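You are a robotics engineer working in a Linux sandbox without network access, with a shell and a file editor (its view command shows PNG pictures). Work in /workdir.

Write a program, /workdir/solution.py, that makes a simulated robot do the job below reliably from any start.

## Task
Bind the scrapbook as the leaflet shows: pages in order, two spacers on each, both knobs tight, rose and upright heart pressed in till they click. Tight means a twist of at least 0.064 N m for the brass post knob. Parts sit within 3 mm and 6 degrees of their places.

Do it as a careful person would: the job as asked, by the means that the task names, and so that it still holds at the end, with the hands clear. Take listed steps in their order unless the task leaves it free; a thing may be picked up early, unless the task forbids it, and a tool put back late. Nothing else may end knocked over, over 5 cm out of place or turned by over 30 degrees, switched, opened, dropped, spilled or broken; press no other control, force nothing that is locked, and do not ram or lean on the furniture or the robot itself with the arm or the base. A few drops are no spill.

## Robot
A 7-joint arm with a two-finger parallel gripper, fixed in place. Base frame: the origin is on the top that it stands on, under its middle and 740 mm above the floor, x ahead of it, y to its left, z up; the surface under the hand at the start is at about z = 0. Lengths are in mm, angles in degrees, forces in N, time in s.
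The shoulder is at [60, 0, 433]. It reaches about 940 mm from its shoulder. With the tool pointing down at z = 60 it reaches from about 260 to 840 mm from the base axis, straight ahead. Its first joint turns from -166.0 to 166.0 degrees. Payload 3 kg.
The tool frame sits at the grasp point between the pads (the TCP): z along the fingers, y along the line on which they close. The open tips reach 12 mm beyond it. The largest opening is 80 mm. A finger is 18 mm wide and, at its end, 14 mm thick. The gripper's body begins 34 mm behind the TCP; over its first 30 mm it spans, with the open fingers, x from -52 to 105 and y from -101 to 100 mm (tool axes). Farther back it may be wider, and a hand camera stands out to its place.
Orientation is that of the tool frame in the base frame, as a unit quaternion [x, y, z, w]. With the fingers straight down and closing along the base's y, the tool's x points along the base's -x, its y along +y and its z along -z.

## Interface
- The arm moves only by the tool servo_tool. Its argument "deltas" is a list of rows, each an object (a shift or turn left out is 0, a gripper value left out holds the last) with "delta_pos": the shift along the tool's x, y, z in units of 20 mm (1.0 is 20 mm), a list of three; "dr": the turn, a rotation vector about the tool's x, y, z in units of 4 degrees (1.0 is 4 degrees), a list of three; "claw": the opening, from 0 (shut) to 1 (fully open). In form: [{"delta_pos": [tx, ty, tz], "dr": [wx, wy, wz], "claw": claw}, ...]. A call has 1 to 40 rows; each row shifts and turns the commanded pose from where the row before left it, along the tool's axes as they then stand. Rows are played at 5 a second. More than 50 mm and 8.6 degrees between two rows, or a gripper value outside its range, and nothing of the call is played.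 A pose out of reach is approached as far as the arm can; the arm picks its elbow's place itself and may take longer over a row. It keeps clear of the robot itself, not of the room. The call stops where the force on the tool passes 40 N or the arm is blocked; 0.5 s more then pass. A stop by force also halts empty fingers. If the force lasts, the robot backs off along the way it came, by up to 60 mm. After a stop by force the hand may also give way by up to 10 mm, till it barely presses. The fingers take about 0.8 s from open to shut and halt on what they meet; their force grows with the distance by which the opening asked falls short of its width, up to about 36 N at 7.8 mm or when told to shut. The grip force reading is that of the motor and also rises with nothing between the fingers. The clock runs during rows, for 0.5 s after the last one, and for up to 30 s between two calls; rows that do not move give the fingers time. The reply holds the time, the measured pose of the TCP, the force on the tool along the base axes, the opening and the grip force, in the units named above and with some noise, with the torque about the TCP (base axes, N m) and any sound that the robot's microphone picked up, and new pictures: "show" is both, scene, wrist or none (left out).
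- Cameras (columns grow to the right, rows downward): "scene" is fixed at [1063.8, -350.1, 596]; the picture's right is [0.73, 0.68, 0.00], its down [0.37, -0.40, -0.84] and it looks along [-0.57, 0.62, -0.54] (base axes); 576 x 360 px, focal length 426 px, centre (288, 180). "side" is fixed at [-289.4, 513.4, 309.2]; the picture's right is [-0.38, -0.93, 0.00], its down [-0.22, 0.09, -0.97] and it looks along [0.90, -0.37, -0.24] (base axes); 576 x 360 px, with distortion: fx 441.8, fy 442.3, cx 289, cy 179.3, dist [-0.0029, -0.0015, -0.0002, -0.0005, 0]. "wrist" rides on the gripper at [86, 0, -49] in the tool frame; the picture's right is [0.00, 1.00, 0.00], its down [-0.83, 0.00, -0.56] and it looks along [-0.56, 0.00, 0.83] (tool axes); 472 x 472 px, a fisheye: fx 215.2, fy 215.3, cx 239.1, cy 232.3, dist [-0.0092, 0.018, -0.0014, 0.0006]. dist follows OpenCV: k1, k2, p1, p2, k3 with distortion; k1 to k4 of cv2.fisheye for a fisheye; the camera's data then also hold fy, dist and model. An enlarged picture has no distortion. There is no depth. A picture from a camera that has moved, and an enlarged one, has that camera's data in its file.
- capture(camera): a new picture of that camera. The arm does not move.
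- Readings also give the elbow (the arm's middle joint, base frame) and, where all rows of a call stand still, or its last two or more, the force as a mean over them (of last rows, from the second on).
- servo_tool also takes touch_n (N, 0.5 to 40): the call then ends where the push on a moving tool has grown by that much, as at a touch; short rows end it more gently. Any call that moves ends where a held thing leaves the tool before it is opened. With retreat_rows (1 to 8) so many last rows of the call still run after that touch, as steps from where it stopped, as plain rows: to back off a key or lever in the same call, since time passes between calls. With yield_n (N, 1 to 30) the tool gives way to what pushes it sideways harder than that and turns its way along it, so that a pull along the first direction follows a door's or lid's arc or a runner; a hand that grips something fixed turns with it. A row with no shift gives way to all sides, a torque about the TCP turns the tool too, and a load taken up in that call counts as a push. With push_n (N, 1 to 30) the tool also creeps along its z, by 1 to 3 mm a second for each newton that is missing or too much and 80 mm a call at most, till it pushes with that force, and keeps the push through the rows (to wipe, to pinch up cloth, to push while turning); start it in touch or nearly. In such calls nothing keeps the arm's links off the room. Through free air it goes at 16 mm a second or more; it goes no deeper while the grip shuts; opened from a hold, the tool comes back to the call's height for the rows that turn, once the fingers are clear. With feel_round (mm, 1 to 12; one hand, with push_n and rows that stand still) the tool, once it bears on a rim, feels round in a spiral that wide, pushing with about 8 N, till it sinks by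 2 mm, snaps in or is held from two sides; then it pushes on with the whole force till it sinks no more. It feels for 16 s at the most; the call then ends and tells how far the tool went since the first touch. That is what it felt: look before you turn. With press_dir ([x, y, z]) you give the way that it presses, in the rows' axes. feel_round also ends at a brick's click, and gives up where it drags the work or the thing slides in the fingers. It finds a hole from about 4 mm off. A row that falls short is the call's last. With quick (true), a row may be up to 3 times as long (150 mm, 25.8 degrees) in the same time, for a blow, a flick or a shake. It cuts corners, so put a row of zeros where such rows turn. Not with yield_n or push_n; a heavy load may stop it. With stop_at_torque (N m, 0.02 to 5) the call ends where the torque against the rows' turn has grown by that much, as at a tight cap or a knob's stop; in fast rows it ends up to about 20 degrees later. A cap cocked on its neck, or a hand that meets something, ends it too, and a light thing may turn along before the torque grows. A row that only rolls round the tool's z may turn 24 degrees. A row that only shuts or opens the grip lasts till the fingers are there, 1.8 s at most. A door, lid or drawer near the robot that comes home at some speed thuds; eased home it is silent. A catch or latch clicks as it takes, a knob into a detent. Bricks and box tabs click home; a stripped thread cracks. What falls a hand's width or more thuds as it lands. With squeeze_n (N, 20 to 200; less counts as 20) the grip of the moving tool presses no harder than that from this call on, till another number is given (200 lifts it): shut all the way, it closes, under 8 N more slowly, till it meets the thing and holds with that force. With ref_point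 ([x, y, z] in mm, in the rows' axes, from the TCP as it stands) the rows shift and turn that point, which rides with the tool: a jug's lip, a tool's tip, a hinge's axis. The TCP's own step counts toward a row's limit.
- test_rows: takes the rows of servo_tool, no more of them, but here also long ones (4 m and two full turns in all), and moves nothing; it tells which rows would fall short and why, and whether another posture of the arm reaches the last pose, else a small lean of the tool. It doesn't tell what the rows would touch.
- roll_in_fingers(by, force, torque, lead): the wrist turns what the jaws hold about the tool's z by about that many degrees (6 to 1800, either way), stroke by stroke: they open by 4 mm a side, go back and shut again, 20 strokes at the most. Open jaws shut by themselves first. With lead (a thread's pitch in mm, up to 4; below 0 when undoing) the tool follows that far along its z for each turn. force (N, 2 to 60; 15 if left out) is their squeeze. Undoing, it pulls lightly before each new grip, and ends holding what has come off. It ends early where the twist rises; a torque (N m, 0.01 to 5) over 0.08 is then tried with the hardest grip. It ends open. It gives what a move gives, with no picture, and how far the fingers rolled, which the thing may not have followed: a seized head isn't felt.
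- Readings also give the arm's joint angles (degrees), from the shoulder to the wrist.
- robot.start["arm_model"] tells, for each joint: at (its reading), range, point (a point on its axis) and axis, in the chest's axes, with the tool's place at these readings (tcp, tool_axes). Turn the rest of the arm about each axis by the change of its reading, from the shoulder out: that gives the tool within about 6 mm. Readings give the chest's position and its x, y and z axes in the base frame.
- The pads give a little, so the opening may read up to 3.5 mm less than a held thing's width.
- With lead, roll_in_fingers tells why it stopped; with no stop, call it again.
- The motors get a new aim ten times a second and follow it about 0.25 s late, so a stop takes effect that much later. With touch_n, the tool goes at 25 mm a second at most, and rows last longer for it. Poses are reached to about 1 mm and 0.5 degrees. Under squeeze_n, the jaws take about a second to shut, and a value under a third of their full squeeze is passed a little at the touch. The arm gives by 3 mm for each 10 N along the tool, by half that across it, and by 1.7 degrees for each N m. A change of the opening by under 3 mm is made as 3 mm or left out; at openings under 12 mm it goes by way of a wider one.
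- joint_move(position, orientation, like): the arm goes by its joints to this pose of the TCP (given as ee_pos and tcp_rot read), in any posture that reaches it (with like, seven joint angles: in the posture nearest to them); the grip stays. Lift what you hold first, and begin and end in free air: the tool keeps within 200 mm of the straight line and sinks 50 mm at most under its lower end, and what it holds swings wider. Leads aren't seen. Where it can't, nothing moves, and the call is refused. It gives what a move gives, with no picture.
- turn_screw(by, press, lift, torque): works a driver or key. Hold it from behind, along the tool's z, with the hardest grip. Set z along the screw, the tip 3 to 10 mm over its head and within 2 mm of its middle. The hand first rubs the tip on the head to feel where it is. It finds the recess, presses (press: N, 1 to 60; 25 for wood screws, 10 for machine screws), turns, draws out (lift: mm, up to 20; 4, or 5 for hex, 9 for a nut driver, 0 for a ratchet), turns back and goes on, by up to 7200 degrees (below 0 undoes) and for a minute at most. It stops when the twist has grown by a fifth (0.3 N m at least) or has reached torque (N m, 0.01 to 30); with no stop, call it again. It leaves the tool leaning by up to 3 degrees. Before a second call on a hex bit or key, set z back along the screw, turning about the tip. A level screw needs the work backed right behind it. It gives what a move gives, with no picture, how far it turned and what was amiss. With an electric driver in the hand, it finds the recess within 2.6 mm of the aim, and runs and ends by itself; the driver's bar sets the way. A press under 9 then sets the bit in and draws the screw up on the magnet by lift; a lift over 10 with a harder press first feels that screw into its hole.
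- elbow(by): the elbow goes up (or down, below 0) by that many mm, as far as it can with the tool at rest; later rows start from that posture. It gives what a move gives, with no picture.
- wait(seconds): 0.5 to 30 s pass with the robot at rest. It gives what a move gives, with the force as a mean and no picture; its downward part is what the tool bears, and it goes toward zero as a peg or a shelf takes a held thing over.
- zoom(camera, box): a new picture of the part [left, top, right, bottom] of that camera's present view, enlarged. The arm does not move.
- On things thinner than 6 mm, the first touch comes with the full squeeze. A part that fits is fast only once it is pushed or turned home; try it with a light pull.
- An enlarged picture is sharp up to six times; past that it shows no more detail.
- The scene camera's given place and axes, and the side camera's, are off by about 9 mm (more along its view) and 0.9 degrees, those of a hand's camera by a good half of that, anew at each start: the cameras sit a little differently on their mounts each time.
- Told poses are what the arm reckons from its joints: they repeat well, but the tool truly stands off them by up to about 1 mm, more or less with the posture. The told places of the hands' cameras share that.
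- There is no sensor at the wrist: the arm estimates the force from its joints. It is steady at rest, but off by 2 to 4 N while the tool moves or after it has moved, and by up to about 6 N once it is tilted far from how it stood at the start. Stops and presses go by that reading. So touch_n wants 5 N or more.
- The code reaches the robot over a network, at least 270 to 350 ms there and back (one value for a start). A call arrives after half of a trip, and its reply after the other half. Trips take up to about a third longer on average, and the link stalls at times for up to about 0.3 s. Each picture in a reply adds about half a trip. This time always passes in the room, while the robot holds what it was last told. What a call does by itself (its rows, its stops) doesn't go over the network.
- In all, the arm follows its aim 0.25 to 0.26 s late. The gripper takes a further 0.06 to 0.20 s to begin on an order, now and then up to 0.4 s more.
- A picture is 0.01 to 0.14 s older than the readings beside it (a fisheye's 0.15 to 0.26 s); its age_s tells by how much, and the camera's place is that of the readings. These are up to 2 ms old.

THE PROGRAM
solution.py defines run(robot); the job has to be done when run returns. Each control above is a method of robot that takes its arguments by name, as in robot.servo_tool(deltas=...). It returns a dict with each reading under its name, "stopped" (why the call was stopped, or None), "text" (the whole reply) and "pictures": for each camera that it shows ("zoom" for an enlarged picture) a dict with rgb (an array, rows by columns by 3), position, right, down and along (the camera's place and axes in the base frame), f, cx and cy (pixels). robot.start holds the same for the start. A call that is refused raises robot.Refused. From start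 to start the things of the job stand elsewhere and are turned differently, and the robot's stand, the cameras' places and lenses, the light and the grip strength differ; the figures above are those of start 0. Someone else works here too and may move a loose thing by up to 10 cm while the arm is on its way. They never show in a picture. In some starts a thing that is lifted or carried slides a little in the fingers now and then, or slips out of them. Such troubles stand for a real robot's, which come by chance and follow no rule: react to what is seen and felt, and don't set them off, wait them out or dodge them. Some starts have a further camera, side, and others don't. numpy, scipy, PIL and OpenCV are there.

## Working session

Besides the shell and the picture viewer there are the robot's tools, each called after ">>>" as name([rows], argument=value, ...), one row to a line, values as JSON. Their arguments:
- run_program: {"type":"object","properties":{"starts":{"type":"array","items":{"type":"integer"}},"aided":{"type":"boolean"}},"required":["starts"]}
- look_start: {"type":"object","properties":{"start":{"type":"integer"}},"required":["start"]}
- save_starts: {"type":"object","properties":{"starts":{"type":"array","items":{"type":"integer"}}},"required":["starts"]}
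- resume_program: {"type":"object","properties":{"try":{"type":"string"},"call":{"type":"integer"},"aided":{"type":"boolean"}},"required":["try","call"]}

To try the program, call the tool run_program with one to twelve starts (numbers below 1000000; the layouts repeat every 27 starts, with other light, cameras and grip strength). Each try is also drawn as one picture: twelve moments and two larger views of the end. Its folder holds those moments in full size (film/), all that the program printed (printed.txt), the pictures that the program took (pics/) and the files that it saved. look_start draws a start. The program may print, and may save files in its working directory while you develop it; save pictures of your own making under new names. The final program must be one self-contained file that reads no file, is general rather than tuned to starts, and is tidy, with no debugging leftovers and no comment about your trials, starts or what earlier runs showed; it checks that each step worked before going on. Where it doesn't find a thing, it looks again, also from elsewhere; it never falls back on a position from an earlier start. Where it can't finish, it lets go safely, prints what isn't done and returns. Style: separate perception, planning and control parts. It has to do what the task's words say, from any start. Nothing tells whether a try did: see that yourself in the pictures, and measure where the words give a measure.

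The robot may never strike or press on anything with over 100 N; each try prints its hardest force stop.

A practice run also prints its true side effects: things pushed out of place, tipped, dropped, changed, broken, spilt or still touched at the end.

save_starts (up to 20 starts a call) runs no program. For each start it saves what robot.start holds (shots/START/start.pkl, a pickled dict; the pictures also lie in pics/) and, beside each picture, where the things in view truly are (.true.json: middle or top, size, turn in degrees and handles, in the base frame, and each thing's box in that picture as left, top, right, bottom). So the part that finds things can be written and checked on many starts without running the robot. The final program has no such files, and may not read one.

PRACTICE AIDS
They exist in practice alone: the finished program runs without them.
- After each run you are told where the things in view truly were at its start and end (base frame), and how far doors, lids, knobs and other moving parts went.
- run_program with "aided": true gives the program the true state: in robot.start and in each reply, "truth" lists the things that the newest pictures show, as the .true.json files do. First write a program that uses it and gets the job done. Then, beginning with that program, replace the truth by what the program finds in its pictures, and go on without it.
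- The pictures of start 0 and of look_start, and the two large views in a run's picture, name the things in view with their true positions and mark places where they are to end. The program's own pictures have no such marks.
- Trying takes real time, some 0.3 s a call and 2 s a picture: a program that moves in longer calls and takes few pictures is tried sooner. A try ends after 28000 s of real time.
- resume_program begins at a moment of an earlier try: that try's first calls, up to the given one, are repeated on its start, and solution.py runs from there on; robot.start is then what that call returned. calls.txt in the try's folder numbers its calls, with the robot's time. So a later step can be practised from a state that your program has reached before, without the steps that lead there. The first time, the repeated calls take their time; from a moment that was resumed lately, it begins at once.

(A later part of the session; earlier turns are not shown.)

```bash
cd /workdir; ls; wc -l src/*.py; cat src/a_head.py src/b_kit.py src/c_view.py
```

```text
dev
pics
runs
shots
solution.py
src
start0
tmp
   156 src/a_head.py
   262 src/b_kit.py
   153 src/c_view.py
   139 src/d_fit.py
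   448 src/e_find.py
   359 src/f_plan.py
   132 src/g_arm.py
   541 src/h_job.py
  2190 total
"""Binds the scrapbook: four pages with two spacers each, front cover, two knobs, rose and heart.

Lengths are in mm, angles in degrees, forces in N. A pose is a 4 x 4 matrix in the base frame.
The file has five parts: geometry and the kit's measures, perception, planning, control, the job.
"""
import functools
import itertools
from collections import namedtuple
from dataclasses import dataclass

import cv2
import numpy as np
from scipy.spatial import ConvexHull
from scipy.spatial.transform import Rotation

cv2.setNumThreads(1)


class Trouble(Exception):
    """A step did not work out; the caller may look again and try anew."""


# ======================================================================================
# Geometry
# ======================================================================================

X, Y, UP = np.eye(3)


def unit(v):
    v = np.asarray(v, float)
    return v / (np.linalg.norm(v, axis=-1, keepdims=True) + 1e-12)


def wrap(degrees):
    return (degrees + 180.0) % 360.0 - 180.0


def bearing(v):
    return float(np.degrees(np.arctan2(v[1], v[0])))


def angle(a, b):
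    return float(np.degrees(np.arccos(np.clip(unit(a) @ unit(b), -1, 1))))


def spin(axis, degrees):
    return cv2.Rodrigues(np.asarray(axis, float) * np.radians(degrees))[0]


def turn_between(a, b):
    """The shortest rotation that takes direction a to direction b."""
    axis = np.cross(a, b)
    if np.linalg.norm(axis) < 1e-9:
        axis = np.cross(a, X if abs(a[0]) < 0.9 else Y)
    return spin(unit(axis), angle(a, b))


def pose(axes=np.eye(3), at=(0, 0, 0)):
    matrix = np.eye(4)
    matrix[:3, :3], matrix[:3, 3] = axes, at
    return matrix


def level_pose(at, yaw):
    return pose(spin(UP, yaw), at)


def apply(matrix, points):
    return np.asarray(points, float) @ matrix[:3, :3].T + matrix[:3, 3]


def shifted(matrix, by):
    return pose(matrix[:3, :3], matrix[:3, 3] + by)


def raised(matrix, by):
    return shifted(matrix, by * UP)


def backed(hand, by):
    """The hand drawn back along its own fingers."""
    return shifted(hand, -by * hand[:3, 2])


def at_height(point, eye, height):
    """Where the line of sight from the eye through a point reaches a height."""
    return eye + (point - eye) * (eye[2] - height) / (eye[2] - point[2])


def level_distance(a, b):
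    return float(np.hypot(a[0] - b[0], a[1] - b[1]))


def tilt(matrix):
    return angle(matrix[:3, 2], UP)


def yaw(matrix):
    return bearing(matrix[:3, 0])


def apart(a, b):
    """Distance and angle between two poses."""
    turn = np.linalg.norm(Rotation.from_matrix(a[:3, :3].T @ b[:3, :3]).as_rotvec(degrees=True))
    return float(np.linalg.norm(a[:3, 3] - b[:3, 3])), float(turn)


def hand_axes(heading, pitch=0.0):
    """Fingers down, camera side towards the heading; a pitch above 0 lifts the camera side."""
    return spin(UP, heading) @ np.diag([1.0, -1.0, -1.0]) @ spin(Y, pitch)


def heading_of(hand):
    return bearing((hand[0, 0] - hand[1, 1], hand[1, 0] + hand[0, 1]))


def pitch_of(hand):
    return float(np.degrees(np.arcsin(np.clip(hand[2, 0], -1, 1))))


def line(a, b, step, turn_step, turn=None):
    """Poses from a (left out) to b on a straight line; turn says which way round the hand goes."""
    turn = wrap(heading_of(b) - heading_of(a)) if turn is None else turn
    lean = Rotation.from_matrix(spin(UP, -turn) @ b[:3, :3] @ a[:3, :3].T).as_rotvec(degrees=True)
    shift = b[:3, 3] - a[:3, 3]
    count = int(np.ceil(max(np.linalg.norm(shift) / step,
                            np.hypot(turn, np.linalg.norm(lean)) / turn_step, 1)))
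    return [pose(spin(UP, turn * t) @ spin(lean, t) @ a[:3, :3], a[:3, 3] + t * shift)
            for t in np.arange(1, count + 1) / count]


def ring(radius, z, count=24, at=(0.0, 0.0)):
    turn = np.arange(count) * 2 * np.pi / count
    return np.c_[at[0] + radius * np.cos(turn), at[1] + radius * np.sin(turn), np.full(count, z)]


def rectangle(x0, x1, y0, y1, z):
    return np.array([[x0, y0, z], [x1, y0, z], [x1, y1, z], [x0, y1, z]], float)


def lattice(x0, x1, y0, y1, z, step):
    xs, ys = (np.linspace(a, b, int(abs(b - a) / step) + 2) for a, b in ((x0, x1), (y0, y1)))
    return np.array([[x, y, z] for x in xs for y in ys])


def along(corners, step, closed=True):
    """Evenly spread points on a polygon, and the polygon's direction at each."""
    corners = np.vstack([corners, corners[:1]]) if closed else np.asarray(corners, float)
    sides = np.diff(corners, axis=0)
    ends = np.cumsum(np.linalg.norm(sides, axis=1))
    count = max(2, int(ends[-1] / step))
    spots = (np.arange(count) + 0.5) * ends[-1] / count
    side = np.searchsorted(ends, spots)
    way = unit(sides[side])
    return corners[side + 1] - way * (ends[side] - spots)[:, None], way


# ======================================================================================
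# Measures of the hand and of the kit
# ======================================================================================

def box(x0, x1, y0, y1, z0, z1):
    return np.array([x0, y0, z0], float), np.array([x1, y1, z1], float)


SHOULDER = np.array([60.0, 0.0, 433.0])
UPPER_ARM, FOREARM, WRIST_OFFSET = 326.6, 392.8, 88.0
CAMERA_ON_HAND = pose(spin(UP, 90) @ spin(X, -34.2), (86, 0, -49))
FIELD_COSINE = np.cos(np.radians(63))
FULL_OPENING, TIP = 80.0, 12.0
BODY_BOXES = [box(-22, 22, -101, 101, -60, -34), box(-32, 32, -104, 104, -104, -60),
              box(-53, -30, -35, 35, -95, -43), box(74, 110, -14, 14, -90, -45),
              box(30, 80, -7, 7, -100, -65), box(-45, 45, -95, 95, -150, -100)]


def finger_boxes(narrow, wide):
    """The room that both fingers take up between two openings, in the tool's axes."""
    boxes = []
    for half, thick, back, front in ((9, 14, -9, TIP), (10, 27, -34, -7)):
        boxes += [box(-half, half, narrow / 2, wide / 2 + thick, back, front),
                  box(-half, half, -wide / 2 - thick, -narrow / 2, back, front)]
    return boxes


# How the tones (light, yellow, red) drop from the inside of an edge to its outside.
ANY, LIGHTER, GOLDEN = np.zeros(3), np.array([1.0, 0, 0]), np.array([0, 1.8, 0.7])


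def edges(corners, step, cue=ANY, closed=True, foot=False):
    """Rows of point, direction, surface normal and cue along a counter-clockwise polygon.

    The polygon lies on a top face, or at the foot of a wall.
    """
    points, ways = along(corners, step, closed)
    normals = np.cross(ways, UP) if foot else np.tile(UP, (len(points), 1))
    return np.c_[points, ways, normals, np.tile(cue, (len(points), 1))]


def turned(rows, matrix):
    """Edge rows moved by a pose."""
    axes = matrix[:3, :3].T
    return np.c_[apply(matrix, rows[:, :3]), rows[:, 3:6] @ axes, rows[:, 6:9] @ axes, rows[:, 9:]]


def outline(body, eye, step, cue, gap):
    """Edge rows round a convex body, as an eye sees it."""
    local = (body - eye) @ turn_between(UP, unit(eye - body.mean(0)))
    flat = (local[:, :2] / local[:, 2:] * local[:, 2].mean()).astype(np.float32)
    first = cv2.convexHull(flat, clockwise=False, returnPoints=False)[:, 0]
    second = np.roll(first, -1)
    spans = np.linalg.norm(flat[second] - flat[first], axis=1)
    spots = np.arange(step / 2, spans.sum(), step)
    side = np.minimum(np.searchsorted(spans.cumsum(), spots), len(spans) - 1)
    ways = body[second[side]] - body[first[side]]
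    points = body[second[side]] - ways * ((spans.cumsum()[side] - spots) / spans[side])[:, None]
    return np.c_[points, unit(ways), 0 * ways, np.tile(cue, (len(ways), 1))][spans[side] < gap]


class Shape:
    """What a thing looks like: edges on its faces, and the outlines of convex bodies.

    A stretch of outline longer than the gap only bridges a hollow, and is no edge.
    The slack is how far the real edges may lie from these. A pin is a body under the
    plane z = 0, where the rest of the thing hides it from above.
    """

    def __init__(self, marks=(), bodies=(), cue=ANY, step=1.2, gap=np.inf, slack=0.4, pin=None):
        self.marks = np.vstack([np.zeros((0, 12)), *marks])
        self.bodies, self.cue, self.step = bodies, cue, step
        self.gap, self.slack, self.pin = gap, slack, pin

    def edges_seen_from(self, eye):
        facing = np.sum(unit(eye - self.marks[:, :3]) * self.marks[:, 6:9], axis=1) > 0.12
        rows = [self.marks[facing]]
        rows += [outline(body, eye, self.step, self.cue, self.gap) for body in self.bodies]
        if self.pin is not None:
            pin = outline(self.pin, eye, self.step / 2, ANY, self.gap)
            crossing = pin[:, :2] - (eye[:2] - pin[:, :2]) * pin[:, 2:3] / max(eye[2], 1e-3)
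            rows.append(pin[(np.linalg.norm(crossing, axis=1) > 12.5) & (pin[:, 2] < -0.5)])
        return np.vstack(rows)


def lathe(*profile, at=(0.0, 0.0)):
    """Points of a round body, from pairs of radius and height."""
    return np.vstack([ring(radius, z, at=at) for radius, z in profile])


FLIPPED = pose(spin(Y, 180))

# The book's frame lies on the mat midway between the posts; x runs to the tabs, y to the leaflet.
# A sheet's frame lies likewise on its underside, midway between its holes.
MAT_TOP, POST_TOP, POST_Y = 11.0, 66.0, 28.0
POST_SIDES = (('upper', POST_Y), ('lower', -POST_Y))
PAGE_THICK, COVER_THICK, BLOCK_THICK, SPACER_THICK, KNOB_HALF = 2.4, 4.0, 8.0, 8.0, 8.0
SOCKET_TOP = 2 * (COVER_THICK + BLOCK_THICK) + 4 * (PAGE_THICK + SPACER_THICK)
BLOCK = (37, 83, -33, 33)
CARD = (42.35, 77.65, -27.6, 27.6)
PAGE = (-11.9, 107.9, -44.8, 44.8)
COVER = (-14.9, 110.9, -47.9, 47.9)
JIG = (-23.7, 119.7, -56.7, 56.7)
SPINE_X = 16.0
SOCKETS = {'heart': (60.0, 21.1), 'rose': (60.0, -12.0)}


def block_edges(thick):
    top = thick + BLOCK_THICK
    return [edges(rectangle(*CARD, top), 4, LIGHTER), edges(rectangle(*BLOCK, top), 4),
            edges(rectangle(*BLOCK, thick), 4, foot=True)]


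def sheet_edges(extent, thick):
    holes = [edges(ring(3.35, thick, at=(0, y)), 2, -LIGHTER) for y in (-POST_Y, POST_Y)]
    return [*block_edges(thick), *holes, edges(rectangle(*extent, thick), 4),
            edges(rectangle(*extent, 0), 6, foot=True)]


def spine_edge(z):
    return edges([[SPINE_X, -44, z], [SPINE_X, 44, z]], 3, closed=False)


POSTS = [lathe((2.85, 13), (2.85, POST_TOP - 1), (2, POST_TOP), at=(0, y)) for y in (-POST_Y, POST_Y)]
BACK_SHAPE = Shape([*block_edges(COVER_THICK), spine_edge(COVER_THICK),
                    edges(rectangle(*COVER, COVER_THICK), 4)])
BOOK_SHAPE = Shape([*block_edges(COVER_THICK), spine_edge(COVER_THICK), edges(rectangle(*JIG, 6.2), 4),
                    edges(rectangle(-15.9, 111.9, -48.9, 48.9, 6), 4, -LIGHTER)], POSTS, GOLDEN, 2.5)
PAGE_SHAPE = Shape([*sheet_edges(PAGE, PAGE_THICK), spine_edge(PAGE_THICK)])
COVER_SHAPE = Shape(sheet_edges(COVER, COVER_THICK) + [
    edges(ring(radius, COVER_THICK + BLOCK_THICK, at=at), 2, cue)
    for at in SOCKETS.values() for radius, cue in ((2.2, -LIGHTER), (3.6, GOLDEN))])

# Spacer and knob have their frame in their middle; heart and rose have it where the pin begins.
SPACER_BODY = lathe((7.5, -4), (8, -3.5), (8, 3.5), (7.5, 4))
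SPACER_FACE = np.vstack([edges(ring(7.55, 4), 1.5), edges(ring(4.3, 4), 1.5),
                         edges(ring(3.5, 3.3), 1.5)])
SPACER_SHAPE = Shape([SPACER_FACE, turned(SPACER_FACE, FLIPPED)], [SPACER_BODY])
KNOB_BODY = lathe((10.4, -6.5), (10.8, 2.7), (10.05, 6), (5, 7.1))
KNOB_BOSS = lathe((8, -KNOB_HALF), (8, 0))
KNOB_SHAPE = Shape([edges(ring(10.05, 6), 2), edges(ring(10.8, 2.7), 2, foot=True),
                    turned(np.vstack([edges(ring(10.4, 6.5), 2), edges(ring(3, 8), 1.5)]), FLIPPED)],
                   [KNOB_BODY], GOLDEN)
PIN = lathe((1.1, -7.8), (2, -6.7), (2, 0))
HEART_HALF = np.array([[0, -11.25], [2, -10.05], [4, -8.65], [6, -7.05], [7.9, -5.15], [9.9, -2.65],
                       [11.2, -0.25], [11.8, 1.35], [12, 2.95], [11.6, 5.15], [10.4, 7.15],
                       [8.6, 8.45], [6.1, 9.05], [4, 8.65], [2, 7.35], [0, 5.15]])
HEART_RIM = np.c_[np.vstack([HEART_HALF, HEART_HALF[-2:0:-1] * [-1, 1]]), np.zeros(30)]
HEART_BODY = np.vstack([HEART_RIM, HEART_RIM + 7.7 * UP])
HEART_SHAPE = Shape([edges(HEART_RIM + 7.7 * UP, 1.5), turned(edges(HEART_RIM, 1.5), FLIPPED)],
                    [HEART_BODY], GOLDEN, gap=9, pin=PIN)
STAND_BODY = lathe((8, 0), (6, 13))
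STANDS = [pose(at=(176, y, 0)) for y in (80, 145)]
ROSE_BODY = lathe((16.5, 0), (16.5, 11), (6, 15))
PETAL_TIPS = np.array([
    [-13.6, -6.1, 11.4], [-9.4, -6.1, 13.6], [-13.6, -9.1, 1.1], [-12.1, -9.5, 12], [-2.8, -14.9, 3.2],
    [0.7, -15.6, 3.6], [1.3, -15.4, 1.2], [9.6, -13.8, 5.3], [14.1, -12.6, 3], [16.4, -11, 2],
    [17.3, -8.2, 2.6], [17.2, 5.2, 10.5], [16.3, 5.9, 2.2], [17, 7, 10.2], [13.8, 9.3, 2.8],
    [11.2, 11.4, 8.7], [2.2, 16.4, 6.3], [2.2, 18.1, 0.9], [-0.1, 18.4, 0.9], [-3, 16, 5.7],
    [-11.8, 11.2, 7.8], [-13.4, 10.6, 3.8], [-15.6, 7, 1.5], [-16.5, 4.5, 1]])
ROSE_SHAPE = Shape([], [PETAL_TIPS], slack=0.6)
MAT = (-291.5, 387.5, -84.5, 185.5)
AREA = ((-500, 550), (-330, 300))  # where loose parts are looked for

# The leaflet's frame lies on the table, in the middle of the line where its face would meet it.
LEAFLET_LEAN = pose(spin(X, 60))
LEAFLET_FACE = apply(LEAFLET_LEAN, rectangle(-210, 210, 4, 301, 0))
LEAFLET_SHAPE = Shape([turned(edges([[-210, 150, 0], [-210, 4, 0], [210, 4, 0], [210, 150, 0]], 6,
                                    closed=False), LEAFLET_LEAN)])
ROBOT_STAND = np.vstack([rectangle(-250, 150, -131, 220, z) for z in (0, 101)])

# Colours, to draw what a thing looks like from above.
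BROWN, TEAL, WOOD, TAN = (150, 125, 108), (150, 172, 160), (235, 190, 150), (215, 182, 145)
BEIGE, CREAM, WHITE, PRINT = (240, 222, 195), (235, 220, 195), (250, 244, 230), (220, 120, 135)
CARD_PATCHES = [(rectangle(*CARD, 0), WHITE), (ring(8, 0, at=(60, 1)), PRINT)]
AROUND_JIG = rectangle(-40, 136, -72, 68, 0)
BOOK_PATCHES = [(rectangle(-120, 220, -130, 190, 0), TEAL), (rectangle(-120, 220, *MAT[2:], 0), BROWN),
                (rectangle(*JIG, 0), WOOD), (rectangle(*COVER, 0), TAN),
                (rectangle(COVER[0], SPINE_X, *COVER[2:], 0), BEIGE), *CARD_PATCHES]


@dataclass(eq=False)
class Kind:
    """A kind of part: how it looks, how much room it takes, how it may lie and how it is held."""

    name: str
    shape: Shape
    solids: list  # convex bodies; the fingers take the first
    middle: np.ndarray
    depths: tuple  # how far beyond the TCP its middle may sit in the fingers, best first
    headings: tuple = (0,)  # of the hand on the part; a round part needs only one
    rests: tuple = ((0, 0),)  # how it rests by itself, as tilt and direction; the usual way first
    leans: tuple = ()  # how else it may be found, propped on something
    cue: str = ''  # which tone gives a small part away
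    patches: list = None  # how a sheet looks from above
    squeeze: float = 200

    def __post_init__(self):
        self.middle = np.array(self.middle, float)
        self.points = np.vstack(self.solids)
        self.radius = np.linalg.norm(self.points - self.middle, axis=1).max()
        self.usual = spin(spin(UP, self.rests[0][1]) @ Y, self.rests[0][0])
        self.round, self.sheet = len(self.headings) == 1, self.patches is not None


def slab(extent, bottom, top):
    return np.vstack([rectangle(*extent, bottom), rectangle(*extent, top)])


BEYOND_BOARD = slab((555, 700, -120, 200), -MAT_TOP, 40)  # other people's things lie there


def sheet(name, shape, extents, thick, patches):
    solids = [slab(BLOCK, thick, thick + BLOCK_THICK)] + [slab(one, 0, thick) for one in extents]
    return Kind(name, shape, solids, (60, 0, thick + BLOCK_THICK / 2), (9.2, 10.5, 12),
                (0, 180, 90, 270), patches=patches)


def page(colour_name, colour, tab_y):
    tab = (PAGE[1], 120, tab_y - 10, tab_y + 10)
    return sheet(colour_name + ' page', PAGE_SHAPE, [PAGE, tab], PAGE_THICK,
                 [(rectangle(*PAGE, 0), colour), (rectangle(*tab, 0), colour),
                  (rectangle(PAGE[0], SPINE_X, *PAGE[2:], 0), BEIGE), *CARD_PATCHES])


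PAGES = [page('pink', (235, 140, 160), -33), page('green', (160, 205, 170), -11),
         page('yellow', (250, 218, 120), 11), page('blue', (125, 160, 215), 33)]
FRONT_COVER = sheet('front cover', COVER_SHAPE, [COVER], COVER_THICK,
                    [(rectangle(*COVER, 0), CREAM), (rectangle(*BLOCK, 0), WHITE)])
BACK_COVER = sheet('back cover', BACK_SHAPE, [COVER], COVER_THICK, BOOK_PATCHES[3:])
SHEETS = [*PAGES, FRONT_COVER]
SPACER = Kind('spacer', SPACER_SHAPE, [SPACER_BODY], (0, 0, 0), (9.2, 7.5, 10.5, 12), cue='light',
              rests=((0, 0), (90, 0)), leans=((30, 0), (58, 0)))
KNOB = Kind('knob', KNOB_SHAPE, [KNOB_BODY, KNOB_BOSS], (0, 0, -2), (8, 6, 9.5, 11), cue='yellow',
            rests=((0, 0), (180, 0), (90, 0)), leans=((35, 0), (135, 0)))
HEART = Kind('heart', HEART_SHAPE, [HEART_BODY, PIN], (0, 2, 4), (8.5, 7, 10, 11.5),
             (90, 270, 0, 180, 45, 135, 225, 315), cue='yellow',
             rests=((41.5, 90), (0, 0), (180, 0), (90, 90)),
             leans=((44, -40), (44, 220), (38, 20), (38, 160), (90, -40), (90, 220)))
ROSE = Kind('rose', ROSE_SHAPE, [ROSE_BODY, PIN], (0, 0, 7), (3, 5), cue='red',
            leans=((30, 0), (30, 120), (30, 240), (150, 0)), squeeze=20)
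SMALL_PARTS = [SPACER, KNOB, HEART, ROSE]
CHARMS = [HEART, ROSE]

Step = namedtuple('Step', 'name kind seat')


def leaflet_steps():
    """The leaflet's steps in their order, each with its part's seat in the book's frame."""
    steps, height = [], COVER_THICK + BLOCK_THICK
    for kind in PAGES:
        steps.append(Step(kind.name, kind, pose(at=(0, 0, height))))
        height += PAGE_THICK + SPACER_THICK
        steps += [Step(f'{side} spacer on the {kind.name}', SPACER,
                       pose(at=(0, y, height - SPACER_THICK / 2))) for side, y in POST_SIDES]
    steps.append(Step('front cover', FRONT_COVER, pose(at=(0, 0, height))))
    height += COVER_THICK
    steps += [Step(f'{side} knob', KNOB, pose(at=(0, y, height + KNOB_HALF))) for side, y in POST_SIDES]
    return steps + [Step(kind.name, kind, pose(at=(*SOCKETS[kind.name], height + BLOCK_THICK)))
                    for kind in CHARMS]


# ======================================================================================
# Perception
# ======================================================================================

def camera_pose(picture):
    u, _, v = np.linalg.svd(np.array([picture['right'], picture['down'], picture['along']]).T)
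    return pose(u @ v, picture['position'])


def hand_pose(reply):
    return pose(Rotation.from_quat(reply['tcp_rot']).as_matrix(), reply['ee_pos'])


def tones(rgb):
    """Light, yellow and red as logarithms, so that exposure and colour cast only shift them."""
    red, green, blue = np.moveaxis(np.log(np.asarray(rgb, np.float32) + 14), -1, 0)
    return np.stack([(red + green + blue) / 3, green - blue, red - green], -1)


class Mount:
    """How the wrist camera sits on the hand, with the measured error of the told place."""

    def __init__(self, lens):
        self.lens, self.error = lens, np.eye(4)

    def camera(self, hand):
        return hand @ CAMERA_ON_HAND @ self.error


def to_pixels(lens, camera, points):
    """Where base frame points fall in a picture; points behind the camera fall far outside."""
    local = (np.asarray(points, float) - camera[:3, 3]) @ camera[:3, :3]
    radius = np.hypot(local[..., 0], local[..., 1]) + 1e-9
    if lens.get('model') == 'fisheye':
        off_axis = np.arctan2(radius, local[..., 2])
        spread = off_axis * np.polyval([*lens['dist'][::-1], 1], off_axis ** 2)
    else:
        spread = radius / np.maximum(local[..., 2], 1e-3)
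    focal = [lens['f'], lens.get('fy', lens['f'])]
    return local[..., :2] * (spread / radius)[..., None] * focal + [lens['cx'], lens['cy']]


def hidden_by_hand(hand, width, eye, points):
    """Which points have a finger or the gripper's body between them and the eye."""
    inverse = np.linalg.inv(hand)
    eye = apply(inverse, eye)
    way = apply(inverse, points) - eye + 1e-9
    hidden = np.zeros(way.shape[:-1], bool)
    for low, high in finger_boxes(width + 5, width + 5) + BODY_BOXES[:1]:
        near, far = (low - 1.5 - eye) / way, (high + 1.5 - eye) / way
        enter, leave = np.minimum(near, far).max(-1), np.maximum(near, far).min(-1)
        hidden |= (enter < leave) & (enter < 1) & (leave > 0)
    return hidden


class View:
    """One picture of the wrist camera, plain or enlarged."""

    def __init__(self, picture, mount, width):
        self.lens, self.mount, self.width = picture, mount, width
        self.hand = camera_pose(picture) @ np.linalg.inv(CAMERA_ON_HAND)
        self.blurred = {0: tones(picture['rgb'])}

    @property
    def camera(self):
        return self.mount.camera(self.hand)

    @property
    def eye(self):
        return self.camera[:3, 3]

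    def pixels(self, points):
        return to_pixels(self.lens, self.camera, points)

    def pixel_size(self, point):
        return np.linalg.norm(point - self.eye) / self.lens['f']

    def rays(self, pixels):
        """Base frame directions through pixels of an enlarged picture."""
        flat = (np.asarray(pixels, float) - [self.lens['cx'], self.lens['cy']]) / self.lens['f']
        return unit(np.concatenate([flat, np.ones_like(flat[..., :1])], -1)) @ self.camera[:3, :3].T

    def red_outline(self):
        """Pixels on the outline of whatever is deep red."""
        red = cv2.GaussianBlur(self.blurred[0][..., 2], (0, 0), 1)
        deepest, usual = np.percentile(red, (98.5, 30))
        mask = np.uint8(red > max(0.6 * deepest + 0.4 * usual, usual + 0.35))
        outlines = cv2.findContours(mask, cv2.RETR_EXTERNAL, cv2.CHAIN_APPROX_SIMPLE)[0]
        return np.vstack([np.zeros((0, 2))] + [one[:, 0] + 0.5 for one in outlines
                                               if cv2.contourArea(one) > 60])

    def sees(self, points):
        size = self.lens['rgb'].shape[1::-1]
        pixels = self.pixels(points)
        inside = ((pixels > 2) & (pixels < np.subtract(size, 2))).all(-1)
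        inside &= unit(points - self.eye) @ self.camera[:3, 2] > FIELD_COSINE
        return inside & ~hidden_by_hand(self.hand, self.width, self.eye, points)

    def tones_at(self, points, blur=0):
        """The tones at a two-dimensional array of points."""
        if blur not in self.blurred:
            self.blurred[blur] = cv2.GaussianBlur(self.blurred[0], (0, 0), blur)
        pixels = (self.pixels(points) - 0.5).astype(np.float32)
        return cv2.remap(self.blurred[blur], pixels[..., 0], pixels[..., 1], cv2.INTER_LINEAR,
                         borderMode=cv2.BORDER_REPLICATE)


class Plan:
    """What the views show of a level plane, drawn from above; rows run along the frame's y."""

    def __init__(self, views, frame, x_range, y_range, step):
        self.frame, self.corner, self.step = frame, np.array([x_range[0], y_range[0]]), step
        xs, ys = np.meshgrid(np.arange(*x_range, step), np.arange(*y_range, step))
        self.points = apply(frame, np.dstack([xs, ys, np.zeros_like(xs)]))
        self.tones = np.zeros(self.points.shape, np.float32)
        weights = np.zeros(xs.shape, np.float32)
        for view in views:
            steep = unit(view.eye - self.points)[..., 2]
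            weight = (view.sees(self.points) * np.maximum(steep, 0.05) ** 30).astype(np.float32)
            self.tones += view.tones_at(self.points) * weight[..., None]
            weights += weight
        self.seen = weights > 0
        self.tones[self.seen] /= weights[self.seen][:, None]
        if self.seen.any():
            self.tones[~self.seen] = np.median(self.tones[self.seen], axis=0)

    def cells(self, points):
        return (apply(np.linalg.inv(self.frame), points)[..., :2] - self.corner) / self.step

    def point(self, column, row):
        return apply(self.frame, [*(self.corner + self.step * np.array([column, row])), 0])

    def around(self, point, radius):
        """Rows and columns of the cells on a circle."""
        cells = np.round(self.cells(point + ring(radius, 0))).astype(int)
        return tuple(np.clip(cells[:, ::-1], 0, np.subtract(self.seen.shape, 1)).T)

    def shadow(self, solids, eye, grow):
        """The cells that convex solids hide from the eye."""
        hidden = np.zeros(self.seen.shape, np.uint8)
        for solid in solids:
            drop = np.maximum(eye[2] - solid[:, 2:], 5)
            cast = eye + (solid - eye) * (eye[2] - self.frame[2, 3]) / drop
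            cv2.fillConvexPoly(hidden, cv2.convexHull(np.int32(np.round(self.cells(cast)))), 1)
        return cv2.dilate(hidden, disc(grow / self.step)) > 0


def disc(radius):
    size = 2 * int(round(radius)) + 1
    return cv2.getStructuringElement(cv2.MORPH_ELLIPSE, (size, size))
```

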